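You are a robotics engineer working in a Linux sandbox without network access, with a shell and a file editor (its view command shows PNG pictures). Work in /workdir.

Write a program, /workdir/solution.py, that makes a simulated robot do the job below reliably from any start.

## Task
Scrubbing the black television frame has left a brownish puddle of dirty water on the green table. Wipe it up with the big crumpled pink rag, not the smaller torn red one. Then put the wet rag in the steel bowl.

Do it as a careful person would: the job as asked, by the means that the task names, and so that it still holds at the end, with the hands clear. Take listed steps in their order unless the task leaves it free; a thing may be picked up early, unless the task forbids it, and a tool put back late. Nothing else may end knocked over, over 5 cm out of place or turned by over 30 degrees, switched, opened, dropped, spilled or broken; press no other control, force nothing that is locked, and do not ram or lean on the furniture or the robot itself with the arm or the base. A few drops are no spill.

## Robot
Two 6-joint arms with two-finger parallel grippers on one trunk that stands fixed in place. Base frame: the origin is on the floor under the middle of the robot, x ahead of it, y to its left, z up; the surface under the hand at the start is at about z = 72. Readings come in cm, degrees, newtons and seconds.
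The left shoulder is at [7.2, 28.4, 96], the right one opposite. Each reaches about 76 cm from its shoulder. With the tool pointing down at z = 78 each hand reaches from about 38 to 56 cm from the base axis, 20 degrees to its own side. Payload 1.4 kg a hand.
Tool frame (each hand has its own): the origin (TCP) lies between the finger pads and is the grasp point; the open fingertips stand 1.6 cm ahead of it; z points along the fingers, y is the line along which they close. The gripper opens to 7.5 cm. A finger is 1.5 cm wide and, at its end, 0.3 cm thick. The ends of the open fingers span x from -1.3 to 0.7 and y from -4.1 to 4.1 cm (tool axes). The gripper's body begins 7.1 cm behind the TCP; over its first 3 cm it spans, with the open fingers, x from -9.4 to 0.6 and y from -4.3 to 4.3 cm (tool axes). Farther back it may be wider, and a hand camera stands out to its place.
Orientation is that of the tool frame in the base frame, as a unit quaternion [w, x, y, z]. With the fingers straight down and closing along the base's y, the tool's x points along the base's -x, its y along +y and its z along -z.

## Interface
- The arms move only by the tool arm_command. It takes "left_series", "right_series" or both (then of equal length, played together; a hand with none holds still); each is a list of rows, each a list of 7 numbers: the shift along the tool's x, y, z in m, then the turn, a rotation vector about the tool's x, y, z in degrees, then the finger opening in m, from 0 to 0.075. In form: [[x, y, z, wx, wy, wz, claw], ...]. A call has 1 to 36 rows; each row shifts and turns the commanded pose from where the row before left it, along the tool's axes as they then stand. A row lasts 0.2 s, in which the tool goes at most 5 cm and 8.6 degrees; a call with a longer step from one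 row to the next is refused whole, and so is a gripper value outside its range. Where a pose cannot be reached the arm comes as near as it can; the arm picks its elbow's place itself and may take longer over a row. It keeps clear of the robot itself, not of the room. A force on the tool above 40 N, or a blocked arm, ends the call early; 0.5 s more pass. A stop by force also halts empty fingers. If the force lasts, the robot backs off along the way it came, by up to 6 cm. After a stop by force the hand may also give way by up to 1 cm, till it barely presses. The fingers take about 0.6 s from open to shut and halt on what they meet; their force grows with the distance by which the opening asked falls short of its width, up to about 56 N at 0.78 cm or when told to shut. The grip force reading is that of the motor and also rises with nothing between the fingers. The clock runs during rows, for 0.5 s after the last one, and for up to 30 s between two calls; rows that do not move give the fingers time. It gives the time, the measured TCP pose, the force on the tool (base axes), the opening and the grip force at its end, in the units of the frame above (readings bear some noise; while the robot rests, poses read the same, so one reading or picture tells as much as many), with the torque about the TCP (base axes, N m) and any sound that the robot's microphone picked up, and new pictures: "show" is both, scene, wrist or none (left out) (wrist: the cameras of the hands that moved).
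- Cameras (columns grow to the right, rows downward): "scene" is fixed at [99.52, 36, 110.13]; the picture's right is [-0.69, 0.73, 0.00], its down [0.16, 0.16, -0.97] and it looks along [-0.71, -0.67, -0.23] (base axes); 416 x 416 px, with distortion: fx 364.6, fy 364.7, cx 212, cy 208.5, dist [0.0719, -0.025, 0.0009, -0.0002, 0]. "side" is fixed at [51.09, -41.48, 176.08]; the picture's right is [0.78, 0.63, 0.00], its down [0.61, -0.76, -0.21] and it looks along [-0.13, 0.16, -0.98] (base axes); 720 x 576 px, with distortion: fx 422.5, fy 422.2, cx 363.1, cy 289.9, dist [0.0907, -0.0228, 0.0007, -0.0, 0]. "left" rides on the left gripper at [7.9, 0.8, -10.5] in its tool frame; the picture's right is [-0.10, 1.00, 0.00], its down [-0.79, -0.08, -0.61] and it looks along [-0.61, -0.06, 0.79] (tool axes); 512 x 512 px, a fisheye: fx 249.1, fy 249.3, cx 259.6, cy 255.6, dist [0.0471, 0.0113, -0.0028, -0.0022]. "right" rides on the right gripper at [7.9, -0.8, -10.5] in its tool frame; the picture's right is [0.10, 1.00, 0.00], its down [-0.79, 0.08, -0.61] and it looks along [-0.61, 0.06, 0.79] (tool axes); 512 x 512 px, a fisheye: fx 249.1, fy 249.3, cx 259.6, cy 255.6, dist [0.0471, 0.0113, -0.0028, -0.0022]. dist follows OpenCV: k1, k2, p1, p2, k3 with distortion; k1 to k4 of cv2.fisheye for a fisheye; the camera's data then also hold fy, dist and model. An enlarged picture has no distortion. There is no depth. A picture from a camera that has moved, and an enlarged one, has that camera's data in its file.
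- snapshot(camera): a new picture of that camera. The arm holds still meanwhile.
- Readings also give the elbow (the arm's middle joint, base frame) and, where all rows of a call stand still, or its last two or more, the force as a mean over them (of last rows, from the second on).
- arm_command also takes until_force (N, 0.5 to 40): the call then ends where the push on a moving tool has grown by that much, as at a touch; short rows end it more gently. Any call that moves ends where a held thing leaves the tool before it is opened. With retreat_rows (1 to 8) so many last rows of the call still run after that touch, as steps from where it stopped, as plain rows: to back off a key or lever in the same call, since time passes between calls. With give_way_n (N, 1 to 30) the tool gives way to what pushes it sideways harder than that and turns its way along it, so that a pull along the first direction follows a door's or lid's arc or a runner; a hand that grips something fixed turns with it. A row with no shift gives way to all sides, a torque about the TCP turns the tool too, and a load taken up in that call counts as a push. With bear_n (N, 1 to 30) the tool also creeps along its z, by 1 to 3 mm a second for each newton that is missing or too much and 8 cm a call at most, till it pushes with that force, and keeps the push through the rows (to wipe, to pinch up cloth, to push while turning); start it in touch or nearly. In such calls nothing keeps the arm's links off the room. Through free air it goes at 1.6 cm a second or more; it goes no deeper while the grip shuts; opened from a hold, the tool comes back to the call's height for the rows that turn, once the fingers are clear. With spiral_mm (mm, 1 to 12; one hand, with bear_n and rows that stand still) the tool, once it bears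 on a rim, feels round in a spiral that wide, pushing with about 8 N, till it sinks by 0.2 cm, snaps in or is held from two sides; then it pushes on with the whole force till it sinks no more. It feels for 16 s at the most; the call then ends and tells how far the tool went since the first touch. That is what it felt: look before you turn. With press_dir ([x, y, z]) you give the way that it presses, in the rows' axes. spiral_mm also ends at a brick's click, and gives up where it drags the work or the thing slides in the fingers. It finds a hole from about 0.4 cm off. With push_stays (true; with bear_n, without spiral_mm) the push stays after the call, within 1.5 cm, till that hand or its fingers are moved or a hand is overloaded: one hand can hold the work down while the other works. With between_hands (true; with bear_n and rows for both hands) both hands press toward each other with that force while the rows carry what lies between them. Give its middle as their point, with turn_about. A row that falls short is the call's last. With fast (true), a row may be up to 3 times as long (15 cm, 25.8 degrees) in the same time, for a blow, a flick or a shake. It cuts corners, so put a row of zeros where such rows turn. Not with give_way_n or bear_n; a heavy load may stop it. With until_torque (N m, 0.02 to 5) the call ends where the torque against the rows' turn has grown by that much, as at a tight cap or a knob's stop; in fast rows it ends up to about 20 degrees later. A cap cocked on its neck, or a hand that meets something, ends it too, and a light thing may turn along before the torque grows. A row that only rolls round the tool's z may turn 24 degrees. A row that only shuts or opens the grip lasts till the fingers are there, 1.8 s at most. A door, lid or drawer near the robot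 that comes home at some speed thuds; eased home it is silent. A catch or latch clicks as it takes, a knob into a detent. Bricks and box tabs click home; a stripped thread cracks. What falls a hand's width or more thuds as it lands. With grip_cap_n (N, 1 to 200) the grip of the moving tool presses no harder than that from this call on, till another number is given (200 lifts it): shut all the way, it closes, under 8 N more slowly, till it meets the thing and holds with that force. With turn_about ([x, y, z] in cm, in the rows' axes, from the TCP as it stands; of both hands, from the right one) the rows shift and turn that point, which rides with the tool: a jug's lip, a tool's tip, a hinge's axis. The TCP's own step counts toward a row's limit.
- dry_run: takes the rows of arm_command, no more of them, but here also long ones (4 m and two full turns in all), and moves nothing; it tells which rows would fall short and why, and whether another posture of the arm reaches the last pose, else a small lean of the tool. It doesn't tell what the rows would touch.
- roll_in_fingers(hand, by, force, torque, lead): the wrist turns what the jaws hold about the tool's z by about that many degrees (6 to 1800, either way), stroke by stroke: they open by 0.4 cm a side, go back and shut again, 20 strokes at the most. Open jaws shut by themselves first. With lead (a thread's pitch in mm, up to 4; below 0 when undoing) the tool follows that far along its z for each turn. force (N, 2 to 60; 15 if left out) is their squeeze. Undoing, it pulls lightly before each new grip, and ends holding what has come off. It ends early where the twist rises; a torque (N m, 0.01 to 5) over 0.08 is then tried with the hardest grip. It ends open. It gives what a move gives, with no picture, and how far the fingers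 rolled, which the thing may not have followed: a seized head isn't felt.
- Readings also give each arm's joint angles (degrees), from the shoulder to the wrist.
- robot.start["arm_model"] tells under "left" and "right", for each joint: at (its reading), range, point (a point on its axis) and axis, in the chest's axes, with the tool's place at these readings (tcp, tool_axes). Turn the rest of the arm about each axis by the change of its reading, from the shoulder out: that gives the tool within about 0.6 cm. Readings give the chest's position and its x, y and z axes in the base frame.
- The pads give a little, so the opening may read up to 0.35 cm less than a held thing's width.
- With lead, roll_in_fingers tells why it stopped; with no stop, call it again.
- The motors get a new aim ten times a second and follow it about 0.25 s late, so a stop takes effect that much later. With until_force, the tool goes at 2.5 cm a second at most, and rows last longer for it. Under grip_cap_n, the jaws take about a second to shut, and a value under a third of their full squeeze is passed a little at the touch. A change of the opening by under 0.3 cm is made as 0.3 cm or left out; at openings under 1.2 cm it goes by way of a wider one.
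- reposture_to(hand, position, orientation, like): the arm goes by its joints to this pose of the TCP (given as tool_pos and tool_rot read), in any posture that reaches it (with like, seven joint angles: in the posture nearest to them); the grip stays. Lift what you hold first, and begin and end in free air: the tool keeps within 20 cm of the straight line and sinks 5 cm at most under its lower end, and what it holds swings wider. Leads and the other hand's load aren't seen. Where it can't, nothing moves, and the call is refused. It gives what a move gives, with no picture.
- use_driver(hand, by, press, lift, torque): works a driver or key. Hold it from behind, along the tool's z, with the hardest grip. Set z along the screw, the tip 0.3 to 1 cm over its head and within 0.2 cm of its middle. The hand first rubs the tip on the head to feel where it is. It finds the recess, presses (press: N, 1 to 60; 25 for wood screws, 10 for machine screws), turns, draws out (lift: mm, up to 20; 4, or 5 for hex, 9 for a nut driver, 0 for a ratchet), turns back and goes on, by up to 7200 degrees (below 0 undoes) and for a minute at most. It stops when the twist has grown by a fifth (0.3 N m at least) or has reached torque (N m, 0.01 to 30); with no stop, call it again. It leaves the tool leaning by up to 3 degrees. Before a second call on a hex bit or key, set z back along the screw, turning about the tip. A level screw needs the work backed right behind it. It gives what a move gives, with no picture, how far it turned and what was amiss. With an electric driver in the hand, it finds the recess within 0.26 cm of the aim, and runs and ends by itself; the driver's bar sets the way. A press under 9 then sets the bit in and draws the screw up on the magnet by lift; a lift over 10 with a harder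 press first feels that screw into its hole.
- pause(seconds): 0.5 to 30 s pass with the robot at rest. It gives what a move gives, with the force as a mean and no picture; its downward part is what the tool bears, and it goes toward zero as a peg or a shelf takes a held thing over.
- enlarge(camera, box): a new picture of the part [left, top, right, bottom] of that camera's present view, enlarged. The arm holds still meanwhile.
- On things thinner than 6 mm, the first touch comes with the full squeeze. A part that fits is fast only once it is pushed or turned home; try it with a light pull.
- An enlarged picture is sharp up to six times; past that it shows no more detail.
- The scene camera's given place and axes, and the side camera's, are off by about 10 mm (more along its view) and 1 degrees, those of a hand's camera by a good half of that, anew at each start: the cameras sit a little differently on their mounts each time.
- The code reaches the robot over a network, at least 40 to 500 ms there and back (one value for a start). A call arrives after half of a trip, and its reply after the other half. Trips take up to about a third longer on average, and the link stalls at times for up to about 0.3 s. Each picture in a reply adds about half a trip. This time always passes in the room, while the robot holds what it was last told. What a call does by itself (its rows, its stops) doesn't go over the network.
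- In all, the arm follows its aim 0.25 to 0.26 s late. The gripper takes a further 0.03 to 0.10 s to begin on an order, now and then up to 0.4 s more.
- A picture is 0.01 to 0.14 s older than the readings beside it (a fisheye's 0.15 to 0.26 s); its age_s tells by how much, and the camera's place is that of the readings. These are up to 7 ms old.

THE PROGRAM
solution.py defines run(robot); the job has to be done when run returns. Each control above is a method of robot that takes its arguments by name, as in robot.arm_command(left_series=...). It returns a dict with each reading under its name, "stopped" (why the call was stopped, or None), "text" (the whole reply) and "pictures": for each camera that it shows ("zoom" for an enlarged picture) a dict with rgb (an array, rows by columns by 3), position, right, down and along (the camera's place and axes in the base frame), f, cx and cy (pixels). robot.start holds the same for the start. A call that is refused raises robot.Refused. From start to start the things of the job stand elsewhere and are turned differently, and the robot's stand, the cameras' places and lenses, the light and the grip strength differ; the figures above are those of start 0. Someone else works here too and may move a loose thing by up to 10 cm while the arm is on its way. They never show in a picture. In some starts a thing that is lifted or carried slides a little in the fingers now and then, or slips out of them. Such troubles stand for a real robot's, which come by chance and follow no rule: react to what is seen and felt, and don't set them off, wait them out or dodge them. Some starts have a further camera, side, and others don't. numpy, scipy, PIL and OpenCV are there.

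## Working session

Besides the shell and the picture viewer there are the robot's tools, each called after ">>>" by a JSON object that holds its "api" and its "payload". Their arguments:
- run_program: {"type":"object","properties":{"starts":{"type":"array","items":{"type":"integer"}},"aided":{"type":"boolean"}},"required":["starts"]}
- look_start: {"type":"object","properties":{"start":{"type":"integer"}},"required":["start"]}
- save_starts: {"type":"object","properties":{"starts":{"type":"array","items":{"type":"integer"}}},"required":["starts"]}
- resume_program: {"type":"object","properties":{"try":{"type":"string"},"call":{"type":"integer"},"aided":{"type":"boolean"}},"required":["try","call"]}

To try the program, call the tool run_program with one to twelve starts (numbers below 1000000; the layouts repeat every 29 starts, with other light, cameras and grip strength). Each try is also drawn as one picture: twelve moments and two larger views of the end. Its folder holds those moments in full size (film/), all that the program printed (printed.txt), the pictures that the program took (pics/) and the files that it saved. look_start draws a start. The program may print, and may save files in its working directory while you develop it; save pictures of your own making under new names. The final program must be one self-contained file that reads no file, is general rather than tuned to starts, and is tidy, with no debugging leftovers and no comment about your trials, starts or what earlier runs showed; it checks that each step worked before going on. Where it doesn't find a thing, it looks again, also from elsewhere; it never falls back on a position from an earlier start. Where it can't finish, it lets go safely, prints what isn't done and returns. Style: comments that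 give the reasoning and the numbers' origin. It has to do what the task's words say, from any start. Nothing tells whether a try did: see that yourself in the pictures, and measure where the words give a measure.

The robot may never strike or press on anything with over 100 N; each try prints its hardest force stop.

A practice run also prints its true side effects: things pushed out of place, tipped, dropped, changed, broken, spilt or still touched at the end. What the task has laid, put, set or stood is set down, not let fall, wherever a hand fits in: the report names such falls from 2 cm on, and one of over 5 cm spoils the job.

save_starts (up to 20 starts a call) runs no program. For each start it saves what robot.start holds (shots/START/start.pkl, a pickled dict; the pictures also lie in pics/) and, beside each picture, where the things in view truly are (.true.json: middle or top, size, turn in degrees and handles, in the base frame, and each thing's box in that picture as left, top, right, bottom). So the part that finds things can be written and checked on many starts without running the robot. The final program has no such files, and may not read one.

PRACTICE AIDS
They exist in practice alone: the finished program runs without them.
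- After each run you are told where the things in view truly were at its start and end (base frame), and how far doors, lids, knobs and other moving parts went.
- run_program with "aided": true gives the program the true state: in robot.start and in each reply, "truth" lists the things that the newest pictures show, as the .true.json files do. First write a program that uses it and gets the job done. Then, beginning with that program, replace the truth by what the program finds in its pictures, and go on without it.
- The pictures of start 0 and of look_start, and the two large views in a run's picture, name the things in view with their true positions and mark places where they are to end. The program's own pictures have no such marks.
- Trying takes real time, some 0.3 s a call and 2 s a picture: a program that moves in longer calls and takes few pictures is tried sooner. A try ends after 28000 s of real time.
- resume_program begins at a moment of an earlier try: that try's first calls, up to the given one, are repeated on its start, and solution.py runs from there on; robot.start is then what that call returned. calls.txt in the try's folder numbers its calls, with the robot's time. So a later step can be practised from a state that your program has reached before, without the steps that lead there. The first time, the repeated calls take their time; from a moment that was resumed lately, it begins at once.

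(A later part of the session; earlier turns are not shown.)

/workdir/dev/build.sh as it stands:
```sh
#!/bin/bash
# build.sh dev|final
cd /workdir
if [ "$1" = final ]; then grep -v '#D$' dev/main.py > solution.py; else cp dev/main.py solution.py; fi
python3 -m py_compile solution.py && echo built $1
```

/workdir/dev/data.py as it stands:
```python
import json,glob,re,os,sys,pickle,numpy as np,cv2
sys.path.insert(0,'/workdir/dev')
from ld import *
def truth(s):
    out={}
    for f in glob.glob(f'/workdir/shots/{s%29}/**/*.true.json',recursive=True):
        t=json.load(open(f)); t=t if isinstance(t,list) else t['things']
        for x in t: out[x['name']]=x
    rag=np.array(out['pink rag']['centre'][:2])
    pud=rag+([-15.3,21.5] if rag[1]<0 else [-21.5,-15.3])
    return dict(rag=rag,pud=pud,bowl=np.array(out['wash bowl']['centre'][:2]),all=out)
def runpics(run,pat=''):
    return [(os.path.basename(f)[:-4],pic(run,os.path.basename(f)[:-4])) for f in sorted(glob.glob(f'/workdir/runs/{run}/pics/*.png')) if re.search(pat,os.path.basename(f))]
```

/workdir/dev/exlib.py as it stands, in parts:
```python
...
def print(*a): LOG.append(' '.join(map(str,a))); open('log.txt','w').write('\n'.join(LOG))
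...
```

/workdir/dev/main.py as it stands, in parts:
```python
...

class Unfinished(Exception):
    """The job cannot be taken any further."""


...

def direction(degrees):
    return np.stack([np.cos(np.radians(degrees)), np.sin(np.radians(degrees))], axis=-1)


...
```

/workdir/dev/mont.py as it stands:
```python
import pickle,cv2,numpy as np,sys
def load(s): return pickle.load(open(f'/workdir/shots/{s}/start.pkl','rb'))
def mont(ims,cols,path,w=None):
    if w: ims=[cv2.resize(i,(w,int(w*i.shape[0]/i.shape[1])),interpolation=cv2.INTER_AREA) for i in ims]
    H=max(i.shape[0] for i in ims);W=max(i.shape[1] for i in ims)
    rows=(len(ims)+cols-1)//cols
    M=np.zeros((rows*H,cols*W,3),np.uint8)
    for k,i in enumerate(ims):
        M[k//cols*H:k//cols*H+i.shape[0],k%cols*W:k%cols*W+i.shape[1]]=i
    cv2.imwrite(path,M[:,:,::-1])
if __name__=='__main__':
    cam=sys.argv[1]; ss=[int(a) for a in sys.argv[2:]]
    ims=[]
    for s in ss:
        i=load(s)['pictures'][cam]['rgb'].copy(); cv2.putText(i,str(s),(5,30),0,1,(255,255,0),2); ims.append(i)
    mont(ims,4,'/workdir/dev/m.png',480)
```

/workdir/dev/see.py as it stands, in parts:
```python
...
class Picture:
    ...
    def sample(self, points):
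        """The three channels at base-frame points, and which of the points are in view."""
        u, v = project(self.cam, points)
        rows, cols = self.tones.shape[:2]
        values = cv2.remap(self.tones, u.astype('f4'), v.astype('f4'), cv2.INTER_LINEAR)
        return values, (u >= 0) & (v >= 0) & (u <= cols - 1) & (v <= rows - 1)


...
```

>>> {"api": "run_program", "payload": {"starts": [144,138,188,196,200,189,176,185,187,191,194,195]}}

```text
start 144: the program ran to its end; ended at 195 s after 83 calls; force stops 0; side effects: none; picture: runs/013_start144/film.png
truly, at the start (base frame, cm): pink rag middle [65.1, -45.8, 73.0], its own corners [[65.9, -37.0, 72.6], [55.7, -49.4, 72.1], [73.3, -58.6, 72.1], [75.2, -45.2, 72.1]], 77% lying open; wash bowl middle [34.8, -10.5, 76.5], turned -103.0 degrees; white offcut of wire middle [60.0, -58.4, 72.1]; steel scriber middle [64.6, -36.8, 72.3], turned -24.0 degrees
truly, at the end (base frame, cm): pink rag middle [32.7, -11.1, 74.5], its own corners [[30.8, -9.2, 72.6], [33.3, -16.1, 74.9], [31.7, -14.0, 73.7], [32.4, -12.4, 72.4]], 15% lying open; wash bowl middle [34.8, -10.5, 76.5], turned -103.0 degrees; purple toothbrush middle [63.8, -24.9, 72.8], turned -21.0 degrees; steel scriber middle [64.6, -36.8, 72.3], turned -24.0 degrees
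truly, parts that move: pliers handle turns from 0 (shut) to 32 (open) degrees: 0.1 at the start, 0.1 to 0.1 on the way, 0.1 at the end; television channel up key slides from 0 (shut) to 2 (open) mm: -0 at the start, -0 to -0 on the way, -0 at the end; television channel down key slides from 0 (shut) to 2 (open) mm: -0 at the start, -0 to -0 on the way, -0 at the end; television volume up key slides from 0 (shut) to 2 (open) mm: -0 at the start, -0 to -0 on the way, -0 at the end; television volume down key slides from 0 (shut) to 2 (open) mm: -0 at the start, -0 to -0 on the way, -0 at the end; television menu key slides from 0 (shut) to 2 (open) mm: -0 at the start, -0 to -0 on the way, -0 at the end; front box flap turns from -90 (shut) to 112 (open) degrees: 112.2 at the start, 112.2 to 112.2 on the way, 112.2 at the end
wipes 4 left 0.5 misses 0 t 194.8

start 138: the program ran to its end; ended at 136 s after 70 calls; force stops 1, the hardest at 40 N; side effects: none; picture: runs/013_start138/film.png
truly, at the start (base frame, cm): pink rag middle [67.0, 50.9, 73.0], its own corners [[58.3, 51.8, 72.6], [70.6, 41.6, 72.1], [79.8, 59.1, 72.1], [66.4, 61.0, 72.1]], 77% lying open; wash bowl middle [28.4, 11.3, 76.5], turned -70.0 degrees; television front frame middle [29.5, 64.8, 88.4], turned -26.0 degrees; purple toothbrush middle [46.1, 49.6, 72.8], turned 69.0 degrees; television channel up key middle [36.0, 68.8, 74.4], slid to -0.0 (shut 0.0, open 0.2); television channel down key middle [34.3, 69.7, 74.4], slid to -0.0 (shut 0.0, open 0.2); television volume up key middle [32.6, 70.5, 74.4], slid to -0.0 (shut 0.0, open 0.2); television volume down key middle [30.9, 71.4, 74.4], slid to -0.0 (shut 0.0, open 0.2); small red screwdriver middle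 [54.5, 64.2, 72.6], turned 77.0 degrees; television menu key middle [29.2, 72.2, 74.4], slid to -0.0 (shut 0.0, open 0.2); television power key middle [27.5, 73.1, 74.4], slid to -0.0 (shut 0.0, open 0.2); steel scriber middle [58.0, 50.4, 72.3], turned 66.0 degrees; red pliers middle [60.3, 58.2, 72.6], turned 58.0 degrees
truly, at the end (base frame, cm): pink rag middle [28.3, 11.4, 74.9], its own corners [[25.5, 15.1, 73.0], [25.9, 7.8, 74.0], [32.9, 6.4, 74.9], [27.9, 11.8, 72.9]], 19% lying open; wash bowl middle [28.4, 11.3, 76.5], turned -70.0 degrees; purple toothbrush middle [46.1, 49.6, 72.8], turned 69.0 degrees; steel scriber middle [58.0, 50.4, 72.3], turned 66.0 degrees; television front frame middle [29.5, 64.8, 88.4], turned -26.0 degrees; small red screwdriver middle [54.5, 64.2, 72.6], turned 77.0 degrees; television channel up key middle [36.0, 68.8, 74.4], slid to -0.0 (shut 0.0, open 0.2)
truly, parts that move: television channel up key slides from 0 (shut) to 2 (open) mm: -0 at the start, -0 to -0 on the way, -0 at the end; television channel down key slides from 0 (shut) to 2 (open) mm: -0 at the start, -0 to -0 on the way, -0 at the end; television volume up key slides from 0 (shut) to 2 (open) mm: -0 at the start, -0 to -0 on the way, -0 at the end; television volume down key slides from 0 (shut) to 2 (open) mm: -0 at the start, -0 to -0 on the way, -0 at the end; television menu key slides from 0 (shut) to 2 (open) mm: -0 at the start, -0 to -0 on the way, -0 at the end; television power key slides from 0 (shut) to 2 (open) mm: -0 at the start, -0 to -0 on the way, -0 at the end; pliers handle turns from 0 (shut) to 32 (open) degrees: 0.1 at the start, 0.1 to 0.1 on the way, 0.1 at the end; front box flap turns from -90 (shut) to 112 (open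) degrees: 112.2 at the start, 112.2 to 112.2 on the way, 112.2 at the end
wipes 3 left 0.0 misses 0 t 136.2

start 188: the program ran to its end; ended at 151 s after 78 calls; force stops 1, the hardest at 40 N; side effects: none; picture: runs/013_start188/film.png
truly, at the start (base frame, cm): pink rag middle [74.1, 43.9, 73.0], its own corners [[65.3, 44.7, 72.6], [77.7, 34.5, 72.1], [86.9, 52.0, 72.1], [73.5, 53.9, 72.1]], 77% lying open; wash bowl middle [34.9, 7.4, 76.5], turned 118.0 degrees; television front frame middle [36.6, 57.7, 88.4], turned -26.0 degrees; purple toothbrush middle [53.2, 42.5, 72.8], turned 69.0 degrees; television channel up key middle [43.1, 61.8, 74.4], slid to -0.0 (shut 0.0, open 0.2); television channel down key middle [41.4, 62.6, 74.4], slid to -0.0 (shut 0.0, open 0.2); television volume up key middle [39.7, 63.5, 74.4], slid to -0.0 (shut 0.0, open 0.2); television volume down key middle [38.0, 64.3, 74.4], slid to -0.0 (shut 0.0, open 0.2); television menu key middle [36.3, 65.1, 74.4], slid to -0.0 (shut 0.0, open 0.2); television power key middle [34.6, 66.0, 74.4], slid to -0.0 (shut 0.0, open 0.2)
truly, at the end (base frame, cm): pink rag middle [35.7, 6.9, 74.6], its own corners [[31.0, 11.2, 74.1], [35.8, 5.5, 74.6], [39.0, 7.8, 72.4], [37.8, 11.1, 74.2]], 18% lying open; wash bowl middle [34.9, 7.4, 76.5], turned 118.0 degrees; purple toothbrush middle [53.2, 42.5, 72.8], turned 69.0 degrees; television front frame middle [36.6, 57.7, 88.4], turned -26.0 degrees; television channel up key middle [43.1, 61.8, 74.4], slid to -0.0 (shut 0.0, open 0.2); small red screwdriver middle [61.5, 57.1, 72.6], turned 77.0 degrees; steel scriber middle [65.0, 43.4, 72.3], turned 65.0 degrees
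truly, parts that move: television channel up key slides from 0 (shut) to 2 (open) mm: -0 at the start, -0 to -0 on the way, -0 at the end; television channel down key slides from 0 (shut) to 2 (open) mm: -0 at the start, -0 to -0 on the way, -0 at the end; television volume up key slides from 0 (shut) to 2 (open) mm: -0 at the start, -0 to -0 on the way, -0 at the end; television volume down key slides from 0 (shut) to 2 (open) mm: -0 at the start, -0 to -0 on the way, -0 at the end; television menu key slides from 0 (shut) to 2 (open) mm: -0 at the start, -0 to -0 on the way, -0 at the end; television power key slides from 0 (shut) to 2 (open) mm: -0 at the start, -0 to -0 on the way, -0 at the end; pliers handle turns from 0 (shut) to 32 (open) degrees: 0.1 at the start, 0 to 0.1 on the way, 0 at the end
wipes 3 left 0.65625 misses 0 t 151.2

start 196: the program ran to its end; ended at 107 s after 61 calls; force stops 0; side effects: none; picture: runs/013_start196/film.png
truly, at the start (base frame, cm): pink rag middle [67.0, 50.9, 73.0], its own corners [[58.3, 51.8, 72.6], [70.6, 41.6, 72.1], [79.8, 59.1, 72.1], [66.4, 61.0, 72.1]], 77% lying open; wash bowl middle [28.4, 11.3, 76.5], turned -70.0 degrees; television front frame middle [29.5, 64.8, 88.4], turned -26.0 degrees; purple toothbrush middle [46.1, 49.6, 72.8], turned 69.0 degrees; television channel up key middle [36.0, 68.8, 74.4], slid to -0.0 (shut 0.0, open 0.2); television channel down key middle [34.3, 69.7, 74.4], slid to -0.0 (shut 0.0, open 0.2); television volume up key middle [32.6, 70.5, 74.4], slid to -0.0 (shut 0.0, open 0.2); television volume down key middle [30.9, 71.4, 74.4], slid to -0.0 (shut 0.0, open 0.2); television menu key middle [29.2, 72.2, 74.4], slid to -0.0 (shut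 0.0, open 0.2); television power key middle [27.5, 73.1, 74.4], slid to -0.0 (shut 0.0, open 0.2); small red screwdriver middle [54.5, 64.2, 72.6], turned 77.0 degrees; steel scriber middle [58.0, 50.4, 72.3], turned 66.0 degrees
truly, at the end (base frame, cm): pink rag middle [28.8, 10.2, 74.6], its own corners [[27.8, 12.4, 72.4], [28.2, 7.4, 72.7], [33.3, 9.5, 73.5], [30.1, 12.2, 72.4]], 17% lying open; wash bowl middle [28.4, 11.3, 76.5], turned -70.0 degrees; purple toothbrush middle [46.1, 49.6, 72.8], turned 69.0 degrees; steel scriber middle [58.0, 50.4, 72.3], turned 66.0 degrees; television front frame middle [29.5, 64.8, 88.4], turned -26.0 degrees; small red screwdriver middle [54.5, 64.2, 72.6], turned 77.0 degrees; television channel up key middle [36.0, 68.8, 74.4], slid to -0.0 (shut 0.0, open 0.2)
truly, parts that move: television channel up key slides from 0 (shut) to 2 (open) mm: -0 at the start, -0 to -0 on the way, -0 at the end; television channel down key slides from 0 (shut) to 2 (open) mm: -0 at the start, -0 to -0 on the way, -0 at the end; television volume up key slides from 0 (shut) to 2 (open) mm: -0 at the start, -0 to -0 on the way, -0 at the end; television volume down key slides from 0 (shut) to 2 (open) mm: -0 at the start, -0 to -0 on the way, -0 at the end; television menu key slides from 0 (shut) to 2 (open) mm: -0 at the start, -0 to -0 on the way, -0 at the end; television power key slides from 0 (shut) to 2 (open) mm: -0 at the start, -0 to -0 on the way, -0 at the end; pliers handle turns from 0 (shut) to 32 (open) degrees: 0.1 at the start, 0.1 to 0.1 on the way, 0.1 at the end; front box flap turns from -90 (shut) to 112 (open) degrees: 112.2 at the start, 112.2 to 112.2 on the way, 112.2 at the end
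wipes 2 left 0.0 misses 0 t 107.3

start 200: the program ran to its end; ended at 140 s after 68 calls; force stops 0; side effects: none; picture: runs/013_start200/film.png
truly, at the start (base frame, cm): pink rag middle [61.5, -49.3, 73.0], its own corners [[62.4, -40.6, 72.6], [52.2, -52.9, 72.1], [69.7, -62.2, 72.1], [71.6, -48.7, 72.1]], 77% lying open; wash bowl middle [31.3, -21.2, 76.5], turned -21.0 degrees; purple toothbrush middle [60.2, -28.4, 72.8], turned -21.0 degrees; steel scriber middle [61.0, -40.3, 72.3], turned -24.0 degrees; white offcut of wire middle [56.4, -61.9, 72.1]; pliers handle middle [67.2, -44.2, 72.6], turned to 0.1 degrees (shut 0.0, open 32.0)
truly, at the end (base frame, cm): pink rag middle [29.8, -21.4, 75.1], its own corners [[25.5, -17.5, 75.4], [33.5, -25.8, 75.4], [35.3, -21.6, 72.4], [34.4, -21.5, 72.8]], 20% lying open; wash bowl middle [31.3, -21.2, 76.5], turned -21.0 degrees; purple toothbrush middle [60.2, -28.3, 72.8], turned -22.0 degrees; steel scriber middle [61.0, -40.3, 72.3], turned -24.0 degrees; small red screwdriver middle [74.8, -36.8, 72.6], turned -13.0 degrees; pliers handle middle [67.2, -44.2, 72.6], turned to 0.1 degrees (shut 0.0, open 32.0); red pliers middle [68.8, -42.6, 72.6], turned -32.0 degrees
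truly, parts that move: pliers handle turns from 0 (shut) to 32 (open) degrees: 0.1 at the start, 0.1 to 0.1 on the way, 0.1 at the end; television channel up key slides from 0 (shut) to 2 (open) mm: -0 at the start, -0 to -0 on the way, -0 at the end; television channel down key slides from 0 (shut) to 2 (open) mm: -0 at the start, -0 to -0 on the way, -0 at the end; television volume up key slides from 0 (shut) to 2 (open) mm: -0 at the start, -0 to -0 on the way, -0 at the end; television volume down key slides from 0 (shut) to 2 (open) mm: -0 at the start, -0 to -0 on the way, -0 at the end; television menu key slides from 0 (shut) to 2 (open) mm: -0 at the start, -0 to -0 on the way, -0 at the end; front box flap turns from -90 (shut) to 112 (open) degrees: 112.2 at the start, 112.2 to 112.2 on the way, 112.2 at the end
wipes 3 left 0.609375 misses 0 t 140.4

start 189: the program ran to its end; ended at 148 s after 71 calls; force stops 1, the hardest at 40 N; side effects: none; picture: runs/013_start189/film.png
truly, at the start (base frame, cm): pink rag middle [65.1, -45.8, 73.0], its own corners [[65.9, -37.0, 72.6], [55.7, -49.4, 72.1], [73.3, -58.6, 72.1], [75.1, -45.2, 72.1]], 77% lying open; wash bowl middle [31.7, -16.5, 76.5], turned 56.0 degrees
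truly, at the end (base frame, cm): pink rag middle [32.2, -16.4, 74.1], its own corners [[28.3, -15.7, 72.4], [35.0, -17.0, 72.4], [35.9, -15.4, 72.7], [32.7, -12.9, 72.4]], 19% lying open; wash bowl middle [31.7, -16.5, 76.5], turned 56.0 degrees; purple toothbrush middle [64.0, -24.0, 72.8], turned -29.0 degrees; steel scriber middle [64.6, -36.8, 72.3], turned -24.0 degrees
truly, parts that move: pliers handle turns from 0 (shut) to 32 (open) degrees: 0.1 at the start, 0.1 to 0.1 on the way, 0.1 at the end; television channel up key slides from 0 (shut) to 2 (open) mm: -0 at the start, -0 to -0 on the way, -0 at the end; television channel down key slides from 0 (shut) to 2 (open) mm: -0 at the start, -0 to -0 on the way, -0 at the end; television volume up key slides from 0 (shut) to 2 (open) mm: -0 at the start, -0 to -0 on the way, -0 at the end; television volume down key slides from 0 (shut) to 2 (open) mm: -0 at the start, -0 to -0 on the way, -0 at the end; television menu key slides from 0 (shut) to 2 (open) mm: -0 at the start, -0 to -0 on the way, -0 at the end; television power key slides from 0 (shut) to 2 (open) mm: -0 at the start, -0 to -0 on the way, -0 at the end; front box flap turns from -90 (shut) to 112 (open) degrees: 112.2 at the start, 112.2 to 112.2 on the way, 112.2 at the end
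wipes 3 left 0.0 misses 0 t 147.4

start 176: the program ran to its end; ended at 170 s after 85 calls; force stops 0; side effects: none; picture: runs/013_start176/film.png
truly, at the start (base frame, cm): pink rag middle [72.1, -45.8, 73.0], its own corners [[73.0, -37.0, 72.6], [62.8, -49.4, 72.1], [80.3, -58.6, 72.1], [82.2, -45.2, 72.1]], 77% lying open; wash bowl middle [35.8, -9.3, 76.5], turned -40.0 degrees; white offcut of wire middle [67.0, -58.4, 72.1]; steel scriber middle [71.6, -36.8, 72.3], turned -24.0 degrees
truly, at the end (base frame, cm): pink rag middle [35.5, -8.8, 74.3], its own corners [[33.1, -6.8, 72.5], [31.5, -14.3, 74.9], [33.6, -8.9, 72.8], [36.8, -6.3, 72.4]], 19% lying open; wash bowl middle [35.8, -9.3, 76.5], turned -40.0 degrees
truly, parts that move: pliers handle turns from 0 (shut) to 32 (open) degrees: 0.1 at the start, 0.1 to 0.1 on the way, 0.1 at the end; television channel up key slides from 0 (shut) to 2 (open) mm: -0 at the start, -0 to -0 on the way, -0 at the end; television channel down key slides from 0 (shut) to 2 (open) mm: -0 at the start, -0 to -0 on the way, -0 at the end; television volume up key slides from 0 (shut) to 2 (open) mm: -0 at the start, -0 to -0 on the way, -0 at the end; television volume down key slides from 0 (shut) to 2 (open) mm: -0 at the start, -0 to -0 on the way, -0 at the end; television menu key slides from 0 (shut) to 2 (open) mm: -0 at the start, -0 to -0 on the way, -0 at the end; television power key slides from 0 (shut) to 2 (open) mm: -0 at the start, -0 to -0 on the way, -0 at the end; front box flap turns from -90 (shut) to 112 (open) degrees: 112.2 at the start, 112.2 to 112.2 on the way, 112.2 at the end
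wipes 4 left 0.125 misses 0 t 170.0

start 185: the program ran to its end; ended at 160 s after 74 calls; force stops 0; side effects: none; picture: runs/013_start185/film.png
truly, at the start (base frame, cm): pink rag middle [72.1, -45.8, 73.0], its own corners [[73.0, -37.0, 72.6], [62.8, -49.4, 72.1], [80.3, -58.6, 72.1], [82.2, -45.2, 72.1]], 77% lying open; wash bowl middle [42.3, -7.5, 76.5], turned 51.0 degrees; white offcut of wire middle [67.0, -58.4, 72.1]; steel scriber middle [71.6, -36.8, 72.3], turned -24.0 degrees; purple toothbrush middle [70.8, -24.9, 72.8], turned -21.0 degrees
truly, at the end (base frame, cm): pink rag middle [40.7, -8.3, 74.9], its own corners [[37.6, -10.4, 75.2], [36.5, -11.6, 75.7], [40.4, -10.8, 72.4], [41.1, -6.0, 73.1]], 17% lying open; wash bowl middle [42.3, -7.5, 76.5], turned 51.0 degrees
truly, parts that move: pliers handle turns from 0 (shut) to 32 (open) degrees: 0.1 at the start, 0.1 to 0.1 on the way, 0.1 at the end; television channel up key slides from 0 (shut) to 2 (open) mm: -0 at the start, -0 to -0 on the way, -0 at the end; television channel down key slides from 0 (shut) to 2 (open) mm: -0 at the start, -0 to -0 on the way, -0 at the end; front box flap turns from -90 (shut) to 112 (open) degrees: 112.2 at the start, 112.2 to 112.2 on the way, 112.2 at the end
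wipes 3 left 0.0 misses 0 t 159.4

start 187: the program ran to its end; ended at 255 s after 109 calls; force stops 0; side effects: none; picture: runs/013_start187/film.png
truly, at the start (base frame, cm): pink rag middle [72.1, -45.8, 73.0], its own corners [[73.0, -37.0, 72.6], [62.8, -49.4, 72.1], [80.3, -58.6, 72.1], [82.2, -45.2, 72.1]], 77% lying open; wash bowl middle [34.4, -7.0, 76.5], turned 7.0 degrees
truly, at the end (base frame, cm): pink rag middle [33.6, -6.9, 74.5], its own corners [[35.0, -4.5, 73.9], [29.5, -7.6, 74.8], [31.0, -11.7, 74.1], [37.6, -3.9, 73.2]], 15% lying open; wash bowl middle [34.4, -7.0, 76.5], turned 7.0 degrees
truly, parts that move: pliers handle turns from 0 (shut) to 32 (open) degrees: 0.1 at the start, 0.1 to 0.1 on the way, 0.1 at the end; television channel up key slides from 0 (shut) to 2 (open) mm: -0 at the start, -0 to -0 on the way, -0 at the end; television channel down key slides from 0 (shut) to 2 (open) mm: -0 at the start, -0 to -0 on the way, -0 at the end; television power key slides from 0 (shut) to 2 (open) mm: -0 at the start, -0 to -0 on the way, -0 at the end; television volume up key slides from 0 (shut) to 2 (open) mm: -0 at the start, -0 to -0 on the way, -0 at the end; television volume down key slides from 0 (shut) to 2 (open) mm: -0 at the start, -0 to -0 on the way, -0 at the end; television menu key slides from 0 (shut) to 2 (open) mm: -0 at the start, -0 to -0 on the way, -0 at the end; front box flap turns from -90 (shut) to 112 (open) degrees: 112.2 at the start, 112.2 to 112.2 on the way, 112.2 at the end
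wipes 5 left 0.875 misses 0 t 254.5

start 191: the program ran to its end; ended at 164 s after 69 calls; force stops 0; side effects: none; picture: runs/013_start191/film.png
truly, at the start (base frame, cm): pink rag middle [72.1, -45.8, 73.0], its own corners [[73.0, -37.0, 72.6], [62.8, -49.4, 72.1], [80.3, -58.6, 72.1], [82.2, -45.2, 72.1]], 77% lying open; wash bowl middle [38.3, -8.1, 76.5], turned 153.0 degrees
truly, at the end (base frame, cm): pink rag middle [38.5, -6.9, 74.2], its own corners [[36.5, -3.9, 72.7], [39.3, -13.3, 74.8], [42.3, -6.8, 72.4], [40.4, -4.1, 72.9]], 19% lying open; wash bowl middle [38.3, -8.1, 76.5], turned 153.0 degrees
truly, parts that move: pliers handle turns from 0 (shut) to 32 (open) degrees: 0.1 at the start, 0.1 to 0.1 on the way, 0.1 at the end; television channel up key slides from 0 (shut) to 2 (open) mm: -0 at the start, -0 to -0 on the way, -0 at the end; television channel down key slides from 0 (shut) to 2 (open) mm: -0 at the start, -0 to -0 on the way, -0 at the end; television volume up key slides from 0 (shut) to 2 (open) mm: -0 at the start, -0 to -0 on the way, -0 at the end; television volume down key slides from 0 (shut) to 2 (open) mm: -0 at the start, -0 to -0 on the way, -0 at the end; television menu key slides from 0 (shut) to 2 (open) mm: -0 at the start, -0 to -0 on the way, -0 at the end; front box flap turns from -90 (shut) to 112 (open) degrees: 112.2 at the start, 112.2 to 112.2 on the way, 112.2 at the end; television power key slides from 0 (shut) to 2 (open) mm: -0 at the start, -0 to -0 on the way, -0 at the end
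wipes 3 left 0.125 misses 0 t 164.1

start 194: the program ran to its end; ended at 104 s after 58 calls; force stops 0; side effects: none; picture: runs/013_start194/film.png
truly, at the start (base frame, cm): pink rag middle [72.1, -45.8, 73.0], its own corners [[73.0, -37.0, 72.6], [62.8, -49.4, 72.1], [80.3, -58.6, 72.1], [82.2, -45.2, 72.1]], 77% lying open; wash bowl middle [30.6, -13.4, 76.5], turned 108.0 degrees
truly, at the end (base frame, cm): pink rag middle [32.3, -12.2, 74.5], its own corners [[31.0, -13.6, 72.4], [28.9, -16.2, 74.9], [35.0, -15.6, 73.2], [30.1, -9.1, 72.7]], 19% lying open; wash bowl middle [30.6, -13.4, 76.5], turned 108.0 degrees
truly, parts that move: pliers handle turns from 0 (shut) to 32 (open) degrees: 0.1 at the start, 0.1 to 0.1 on the way, 0.1 at the end; television channel up key slides from 0 (shut) to 2 (open) mm: -0 at the start, -0 to -0 on the way, -0 at the end; television channel down key slides from 0 (shut) to 2 (open) mm: -0 at the start, -0 to -0 on the way, -0 at the end; television volume up key slides from 0 (shut) to 2 (open) mm: -0 at the start, -0 to -0 on the way, -0 at the end; television volume down key slides from 0 (shut) to 2 (open) mm: -0 at the start, -0 to -0 on the way, -0 at the end; television menu key slides from 0 (shut) to 2 (open) mm: -0 at the start, -0 to -0 on the way, -0 at the end; television power key slides from 0 (shut) to 2 (open) mm: -0 at the start, -0 to -0 on the way, -0 at the end; front box flap turns from -90 (shut) to 112 (open) degrees: 112.2 at the start, 112.2 to 112.2 on the way, 112.2 at the end
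wipes 2 left 0.0 misses 0 t 104.4

start 195: the program ran to its end; ended at 137 s after 71 calls; force stops 0; side effects: none; picture: runs/013_start195/film.png
truly, at the start (base frame, cm): pink rag middle [72.1, -45.8, 73.0], its own corners [[73.0, -37.0, 72.6], [62.8, -49.4, 72.1], [80.3, -58.6, 72.1], [82.2, -45.2, 72.1]], 77% lying open; wash bowl middle [35.5, -8.5, 76.5], turned 25.0 degrees; purple toothbrush middle [70.8, -24.9, 72.8], turned -21.0 degrees; steel scriber middle [71.6, -36.8, 72.3], turned -24.0 degrees
truly, at the end (base frame, cm): pink rag middle [35.1, -7.8, 74.3], its own corners [[34.2, -7.6, 72.4], [31.6, -12.9, 75.0], [40.2, -8.0, 73.0], [38.4, -6.7, 72.4]], 23% lying open; wash bowl middle [35.5, -8.5, 76.5], turned 25.0 degrees
truly, parts that move: pliers handle turns from 0 (shut) to 32 (open) degrees: 0.1 at the start, 0.1 to 0.1 on the way, 0.1 at the end; television channel up key slides from 0 (shut) to 2 (open) mm: -0 at the start, -0 to -0 on the way, -0 at the end; television channel down key slides from 0 (shut) to 2 (open) mm: -0 at the start, -0 to -0 on the way, -0 at the end; television volume up key slides from 0 (shut) to 2 (open) mm: -0 at the start, -0 to -0 on the way, -0 at the end; television volume down key slides from 0 (shut) to 2 (open) mm: -0 at the start, -0 to -0 on the way, -0 at the end; television menu key slides from 0 (shut) to 2 (open) mm: -0 at the start, -0 to -0 on the way, -0 at the end; front box flap turns from -90 (shut) to 112 (open) degrees: 112.2 at the start, 112.2 to 112.2 on the way, 112.2 at the end; television power key slides from 0 (shut) to 2 (open) mm: -0 at the start, -0 to -0 on the way, -0 at the end
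wipes 3 left 0.15625 misses 0 t 137.1
```

```bash
cd /workdir && cat dev/wet.py && cat dev/brush.py && cat dev/pm.py; for s in 138 188 189; do echo == $s; grep -n -B6 -A4 STOP runs/013_start$s/log.txt | cut -c1-260; done
```

```text
import sys,re,importlib.util
sys.path.insert(0,'/workdir/dev')
from data import *
from mont import mont
sp=importlib.util.spec_from_file_location('m','/workdir/dev/main.py');M=importlib.util.module_from_spec(sp);sp.loader.exec_module(M)
def nums(s): return [float(x) for x in re.findall(r'-?\d+\.?\d*',s)]
def views(run,half=13,sc=7):
    L=open(f'/workdir/runs/{run}/log.txt').read().split('\n')
    pud=np.array(nums([l for l in L if l.startswith('puddle')][-1].replace('None','')) or nums([l for l in L if l.startswith('puddle')][-2]))
    vs=nums([l for l in L if l.startswith('view shift')][0]); look=np.array(vs[:3]); shift=np.array(vs[3:])
    W=[np.array(nums(l)[:2]) for l in L if l.startswith('wipe at')][1::2]
    ins=[np.array(nums(l)[:3]) for l in L if l.startswith('inspect')]
    out=[];k=0
    for n,c in runpics(run):
        if n.startswith('000'): continue
        p=np.array(c['position'])
        if 'along' not in c or p[2]<98 or p[2]>111: continue
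        if min(np.linalg.norm(p[:2]-q[:2]) for q in ins+[look])>12.5: continue
        if min(np.linalg.norm(p[:2]-q[:2]) for q in W)<12.5 : continue
        ax=[m+np.arange(-half,half,1/sc) for m in pud+shift]
        xy=np.dstack(np.meshgrid(*ax,indexing='ij'))
        u,v=M.project(c,M.at_height(xy,72))
        im=cv2.remap(np.ascontiguousarray(c['rgb']),u.astype('f4'),v.astype('f4'),cv2.INTER_LINEAR)
        if k<len(W):
            q=((W[k]-pud+half)*sc).astype(int); cv2.circle(im,(int(q[1]),int(q[0])),int(2.5*sc),(255,0,0),1)
        k+=1
        im=im[::-1,::-1].copy()
        cv2.putText(im,run[9:]+' '+n[:3],(3,14),0,.5,(0,0,255),1); out.append(im)
    return out
if __name__=='__main__':
    rows=[views(r) for r in sys.argv[1:]]; n=max(map(len,rows))
    im=np.vstack([np.hstack(r+[r[0]*0]*(n-len(r))) for r in rows]); cv2.imwrite('/workdir/dev/m.png',im[:,:,::-1]); print(im.shape)
import sys,re,importlib.util,glob
sys.path.insert(0,'/workdir/dev')
from wet import *
def brush(run):
    L=open(f'/workdir/runs/{run}/log.txt').read().split('\n')
    pud=np.array(nums([l for l in L if l.startswith('puddle') and 'None' not in l][-1]))
    look=np.array(nums([l for l in L if l.startswith('view shift')][0])[:3])
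    res=[]
    for n,c in runpics(run):
        if n.startswith('000') or 'along' not in c: continue
        p=np.array(c['position'])
        if p[2]<98 or p[2]>111 or np.linalg.norm(p[:2]-look[:2])>12.5: continue
        P=M.Plan(M.Picture(c),pud,25,72.8,4)
        hue=np.degrees(np.arctan2(P.blue,P.red))
        m=M.opened(P.seen&(hue>45)&(hue<80)&(np.hypot(P.red,P.blue)>.25)&(P.light>-.9),1)
        b=[x for x in M.blobs(m,25) if np.linalg.norm(P.xy[x]-pud,axis=1).min()<16]
        if not b: continue
        xy=P.xy[b[0]];d=np.linalg.svd(xy-xy.mean(0),full_matrices=False)[2][0];d=d*np.sign(d@(xy.mean(0)-pud))
        t=(xy-xy.mean(0))@d;tip=xy.mean(0)+d*t.min()
        res.append((n[:3],p,tip,M.bearing(d),np.ptp(t),d))
    r=res[0]
    def mid(q): return q[2]+8.5*q[5]
    print(run[4:],' '.join(f"{q[0]}:{np.linalg.norm(mid(q)-mid(r)):.1f}cm/{q[3]-r[3]:.0f}d(L{q[4]:.0f})" for q in res if np.linalg.norm(q[1]-r[1])<3))
for r in sys.argv[1:]:
    try: brush(r)
    except Exception as e: print(r,e)
import sys,glob,cv2,os
sys.path.insert(0,'/workdir/dev')
from mont import mont
d=glob.glob(f'/workdir/runs/{sys.argv[1]}')[0]; pat=sys.argv[2] if len(sys.argv)>2 else ''
cols=int(sys.argv[3]) if len(sys.argv)>3 else 4; w=int(sys.argv[4]) if len(sys.argv)>4 else 400
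import re
ims=[]
for f in sorted(glob.glob(d+'/pics/*.png')):
    b=os.path.basename(f)
    if b.startswith('000') or not re.search(pat,b): continue
    i=cv2.imread(f)[:,:,::-1].copy(); cv2.putText(i,b[:-4],(5,25),0,.8,(255,255,0),2); ims.append(i)
mont(ims,cols,'/workdir/dev/m.png',w)
== 138
73-wipe at [46.95 32.11] extra 0
74-  l t 67.0 cmd [46.95 32.11 77.1 ] tilt 10.0 off [ 0.4  -0.08  0.47] F [-2.9, -0.9, 2.7] w 0.33 52.1
75-  l t 68.5 cmd [46.95 32.11 72.4 ] tilt 10.0 off [0.93 0.08 1.84] F [-6.4, -0.6, 10.5] w 0.33 52.4
76-  l t 76.3 cmd [45.45 32.11 72.4 ] tilt 10.0 off [4.77 0.36 1.54] F [-7.8, 2.9, 8.0] w 0.34 52.2
77-  l t 82.2 cmd [45.45 32.11 72.4 ] tilt 10.0 off [2.77 0.31 1.64] F [4.6, -0.6, 3.6] w 0.33 52.0
78-  l t 84.9 cmd [45.45 32.11 95.  ] tilt 10.0 off [-0.57 -0.16 -7.45] F [-1.0, 0.1, -0.8] w 0.33 52.2 stopped in row 11 (left hand): the force on the tool passed its limit at 40 N (the readings are from after the stop); the commanded pose is now the measured
79:STOP stopped in row 11 (left hand): the force on the tool passed its limit at 40 N (the readings are from after the stop); the commanded pose is now the measured one
80-  l t 86.3 cmd [44.88 31.95 95.  ] tilt 8.13 off [-0.28  0.   -0.7 ] F [0.1, 0.1, -2.3] w 0.33 51.9
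81-holding 0.82 True
82-lookouts 16 5
83-  l t 89.6 cmd [50.62 15.79 95.  ] tilt 9.0 off [-0.08  0.64  1.16] F [-11.9, 4.4, -4.2] w 0.33 51.9
== 188
126-   rim 0.27 [35.44  8.81] 11.67
127-   rim 0.29 [36.43  7.8 ] 10.87
128-bowl [36.43  7.8 ] shift 3.44
129-inspect [34.73 36.98 95.  ] area 0.66 judged 0.97
130-  l t 131.8 cmd [ 34.73  36.98 103.  ] tilt 8.0 off [-0.11 -0.26 -0.5 ] F [-4.2, -2.8, -5.0] w 0.29 57.1
131-  l t 135.5 cmd [ 36.43   7.8  103.  ] tilt 18.0 off [-0.34  5.06  0.1 ] F [2.2, -1.0, 1.6] w 0.29 57.1 stopped in row 15 (left hand): the force on the tool passed its limit at 40 N (the readings are from after the stop); the commanded pose is now the meas
132:STOP stopped in row 15 (left hand): the force on the tool passed its limit at 40 N (the readings are from after the stop); the commanded pose is now the measured one
133-holding 0.63 True
134-  l t 137.0 cmd [ 36.43   7.8  103.  ] tilt 18.0 off [-0.13  0.52 -0.17] F [-0.1, 1.3, -0.8] w 0.29 57.1
135-holding 0.58 True
136-   rim 0.66 [34.36  4.74] 10.71
== 189
26-pinch at [ 66.37 -47.76] middle [ 67.48 -47.46] area 318.25 spare 4.83 inset 7.0
27-  r t 21.5 cmd [ 66.37 -47.76  79.  ] tilt 36.0 off [0.26 0.1  0.58] F [-9.0, 3.0, 1.8] w 1.96 0.1
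28-  r t 23.5 cmd [ 66.37 -47.76  71.6 ] tilt 36.0 off [ 1.49 -0.35  3.42] F [-8.7, 2.7, 6.5] w 7.5 0.1
29-  r t 24.5 cmd [ 66.37 -47.76  72.44] tilt 36.0 off [ 1.5  -0.32  2.65] F [3.5, -0.7, 2.7] w 7.5 0.2
30-  r t 27.3 cmd [ 66.37 -47.76  72.44] tilt 36.0 off [ 1.72 -0.26  2.54] F [7.2, -2.0, 4.1] w 0.22 53.5
31-  r t 29.0 cmd [ 65.89 -47.62  84.  ] tilt 38.0 off [ 0.07  0.17 -6.89] F [-0.7, -0.2, 0.0] w 0.22 53.1 stopped in row 5 (right hand): the force on the tool passed its limit at 40 N (the readings are from after the stop); the commanded pose is now the measu
32:STOP stopped in row 5 (right hand): the force on the tool passed its limit at 40 N (the readings are from after the stop); the commanded pose is now the measured one
33-  r t 30.6 cmd [ 65.96 -47.45  84.  ] tilt 37.95 off [-0.42  0.14 -1.54] F [8.9, -3.0, -1.8] w 0.22 53.1
34-  r t 32.5 cmd [ 63.08 -46.61  95.  ] tilt 38.95 off [-0.07 -0.03 -1.13] F [-1.9, 0.4, -3.8] w 0.22 52.8
35-holding 0.95 True
36-lookouts 16 5
```

```bash
cd /workdir && python3 dev/brush.py 013_start{144,138,188,196,200,189,176,185,187,191,194,195}; python3 dev/wet.py 013_start{144,138,188,196,200,189} && cp dev/m.png dev/m1.png; python3 dev/wet.py 013_start{176,185,187,191,194,195} && cp dev/m.png dev/m2.png
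```

```text
start144 023:0.0cm/0d(L5)
start138 025:0.0cm/0d(L14) 040:0.2cm/-0d(L14) 057:0.3cm/0d(L14) 072:0.2cm/0d(L14)
start188 046:0.0cm/0d(L13) 061:0.5cm/0d(L12) 079:0.0cm/-0d(L13)
start196 025:0.0cm/0d(L14) 042:0.0cm/0d(L14) 059:0.5cm/-0d(L14)
start200 019:0.0cm/0d(L4)
start189 028:0.0cm/0d(L18) 043:0.3cm/-0d(L17) 058:0.9cm/-9d(L18) 074:0.8cm/-9d(L18)
start176 026:0.0cm/0d(L18) 042:0.1cm/-0d(L18) 058:0.2cm/-0d(L18) 072:0.1cm/-0d(L18) 090:0.4cm/-1d(L18)
start185 029:0.0cm/0d(L16) 045:0.1cm/-1d(L16) 060:0.2cm/-1d(L17) 078:0.2cm/-1d(L17)
start187 029:0.0cm/0d(L19) 048:0.4cm/-1d(L19) 066:0.4cm/-1d(L19) 080:0.4cm/-0d(L19) 099:0.4cm/-0d(L19) 116:0.4cm/-0d(L19)
start191 026:0.0cm/0d(L17) 044:0.3cm/-0d(L17) 061:1.7cm/-9d(L14) 075:1.7cm/-11d(L18)
start194 025:0.0cm/0d(L16) 041:1.1cm/3d(L13) 058:1.1cm/2d(L11)
start195 025:0.0cm/0d(L17) 041:0.5cm/-0d(L17) 057:0.7cm/1d(L15) 073:0.5cm/-0d(L17)
(1092, 1638, 3)
(1092, 1092, 3)
```

View /workdir/dev/m1.png

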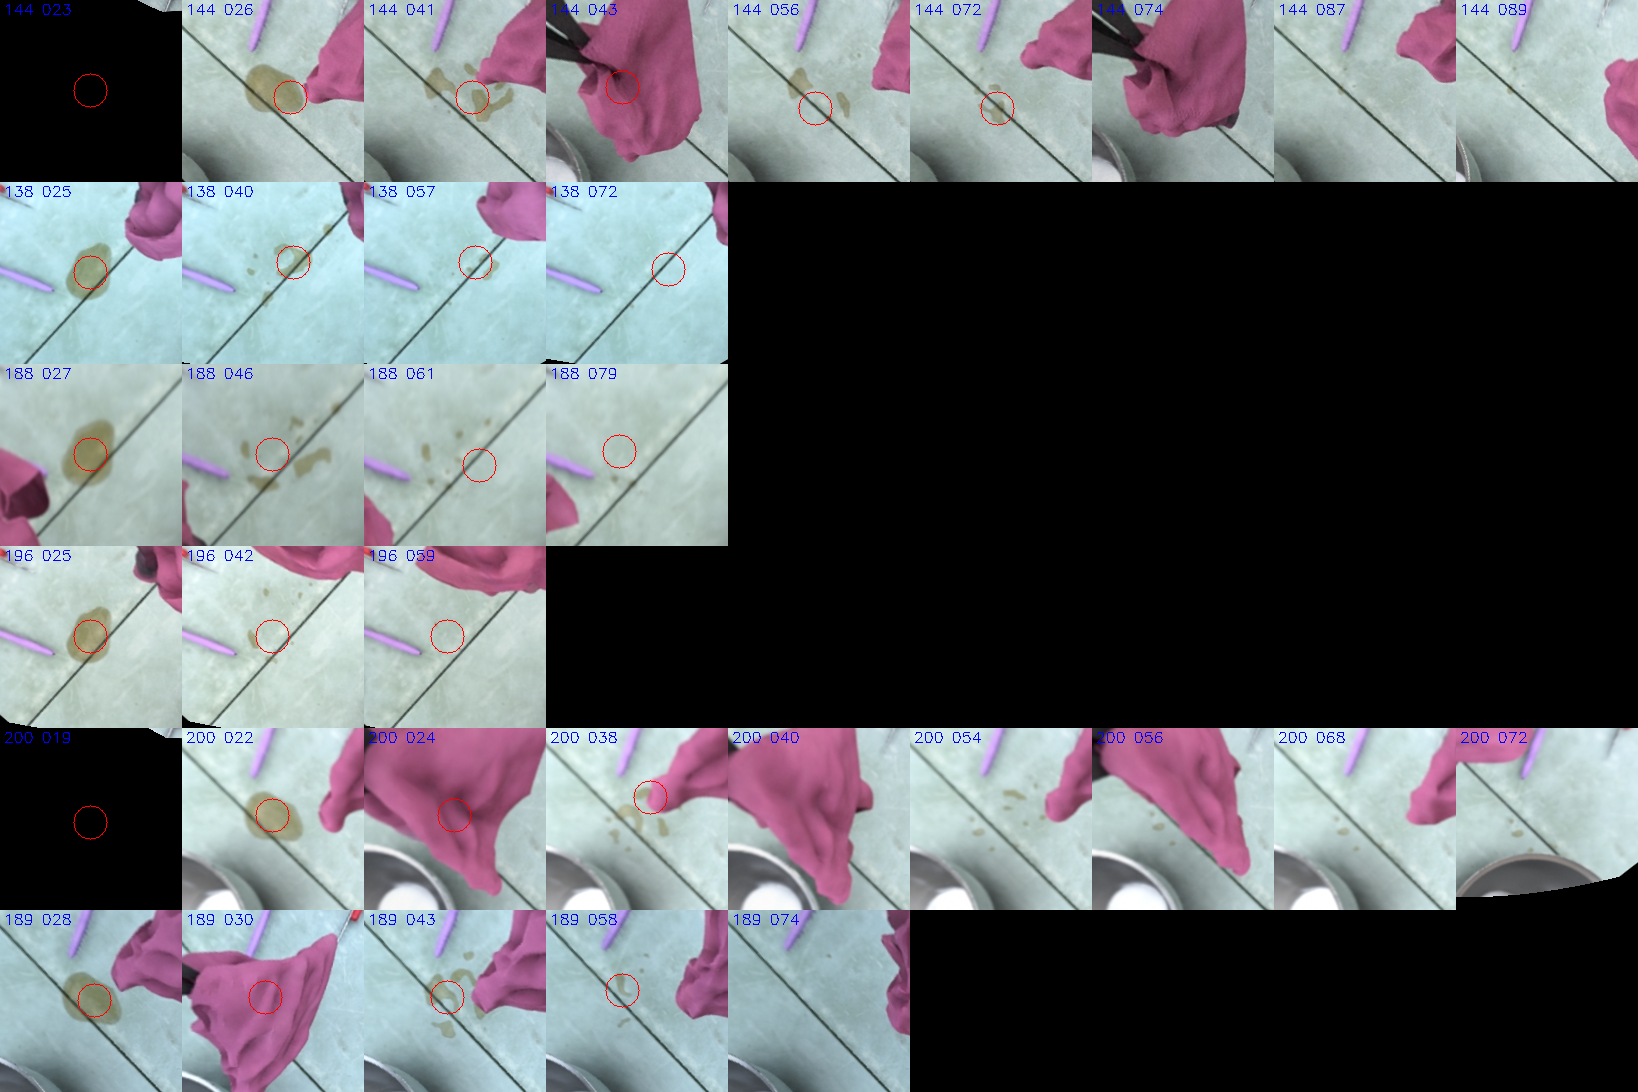

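View /workdir/dev/m2.png

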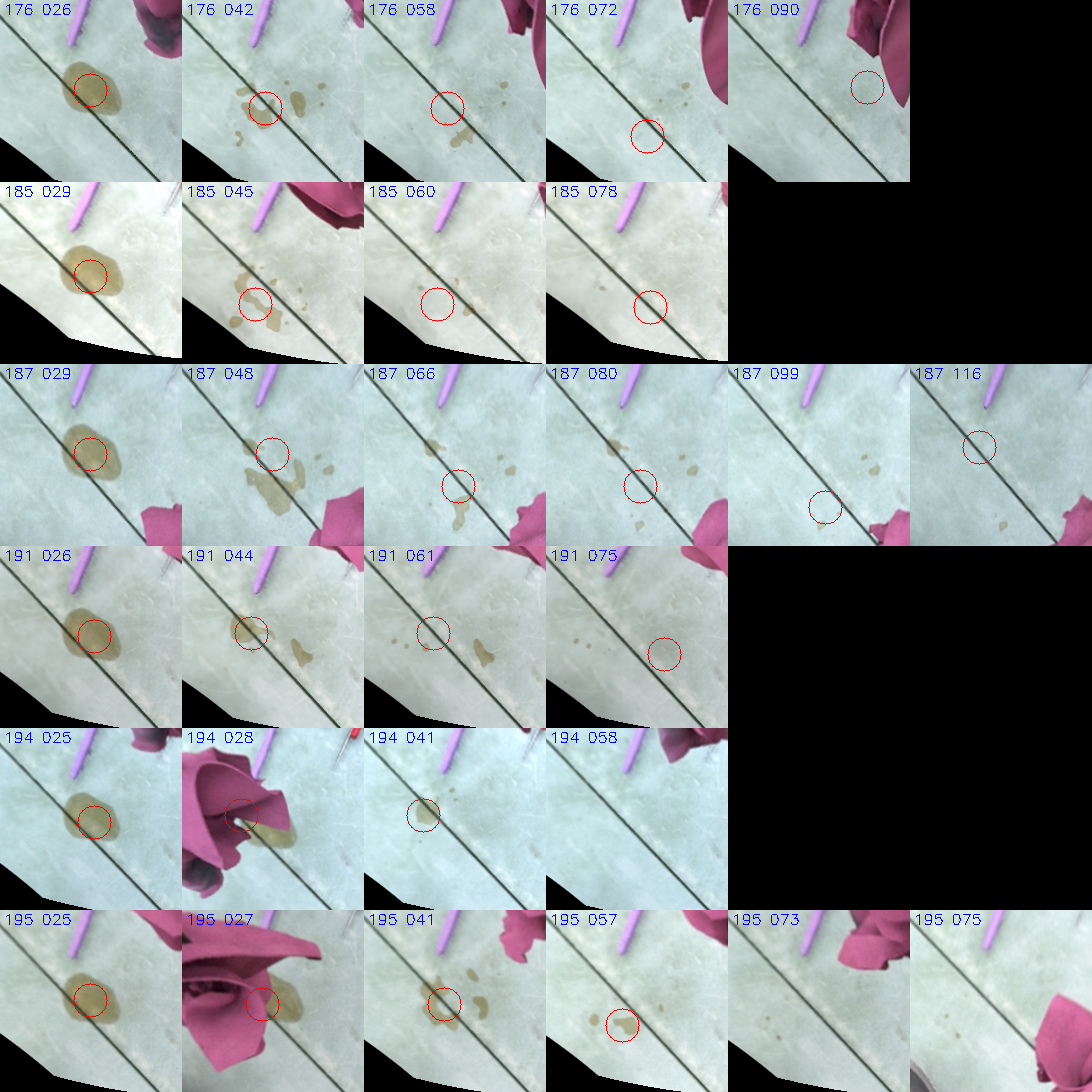

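```bash
cd /workdir && python3 - <<'E'
import re
s=open('dev/main.py').read()
print(s[s.index('class Unfinished'):s.index('def direction')])
E
dev/build.sh final; sed -n 25,42p solution.py; grep -n "note\|LOG\|#D\|open(" solution.py; awk 'length>100' solution.py; python3 -m pyflakes solution.py 2>&1 | head; python3 -m pycodestyle --max-line-length=100 solution.py 2>&1 | head; tail -20 solution.py; wc -l solution.py
```

```text
class Unfinished(Exception):
    """The job cannot be taken any further."""


LOG = []  #D
def note(*a):  #D
    LOG.append(' '.join(str(np.round(x, 2)) if isinstance(x, (np.ndarray, float, np.floating)) else str(x) for x in a))  #D
    open('log.txt', 'w').write('\n'.join(LOG) + '\n')  #D
def length(v):
    return np.linalg.norm(v, axis=-1)



built final
MAX_WIPES = 9                 # each wipe takes up two thirds of the water or more
DROPS_AREA = 1.5              # cm2 of thin specks that count as a few drops (the puddle has 40)


class Stopped(Exception):
    """A move did not end as planned: on a force, out of reach, or with the rag slipped out."""


class Unfinished(Exception):
    """The job cannot be taken any further."""


def length(v):
    return np.linalg.norm(v, axis=-1)


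def direction(degrees):
    return np.stack([np.cos(np.radians(degrees)), np.sin(np.radians(degrees))], axis=-1)
python3.13: No module named pyflakes
python3.13: No module named pycodestyle
        if self.holding or self.arm.pinching():
            self.set_down()
        self.arm.rise(CARRY_Z)
        self.arm.to_post()


def run(robot):
    job = Job(robot)
    try:
        job.work()
    except (Unfinished, robot.Refused) as trouble:
        print(f'Giving up: {trouble}.')
    try:
        job.finish()
    except (Stopped, robot.Refused) as trouble:
        print(f'The hand could not be drawn back: {trouble}')
    if job.water_area > DROPS_AREA:
        print('Not done: the puddle is not wiped up.')
    if not job.in_bowl:
        print('Not done: the rag is not in the bowl.')
1131 solution.py
```

```bash
cd /workdir && python3 - <<'E'
import random, ast
random.seed(20270101)
s=random.sample(range(1000,999999),12); print(s,[x%29 for x in s])
# unused names check
src=open('solution.py').read(); t=ast.parse(src)
import re
for n in ast.walk(t):
    if isinstance(n,ast.FunctionDef) and len(re.findall(r'\b'+n.name+r'\b',src))<2: print('unused',n.name)
for n in t.body:
    if isinstance(n,ast.Assign):
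        for x in ast.walk(n.targets[0]):
            if isinstance(x,ast.Name) and len(re.findall(r'\b'+x.id+r'\b',src))<2: print('unused',x.id)
for f in ast.walk(t):
    if isinstance(f,ast.FunctionDef):
        st={x.id for x in ast.walk(f) if isinstance(x,ast.Name) and isinstance(x.ctx,ast.Store)}
        ld={x.id for x in ast.walk(f) if isinstance(x,ast.Name) and isinstance(x.ctx,ast.Load)}
        if st-ld-{'_'}: print(f.name,st-ld)
E
grep -n "" solution.py | awk -F: 'prev=="" && $2=="" && pp=="" {print "3 blanks at",$1} {pp=prev; prev=$2}' | head -3; md5sum solution.py
```

```text
[876902, 879789, 822955, 841720, 563880, 259737, 688552, 509080, 703697, 794409, 8826, 855546] [0, 16, 22, 24, 4, 13, 5, 14, 12, 12, 10, 17]
put_in_bowl {'rot'}
dcdea2abe9f6d78c6e71493e76d79f12  solution.py
```

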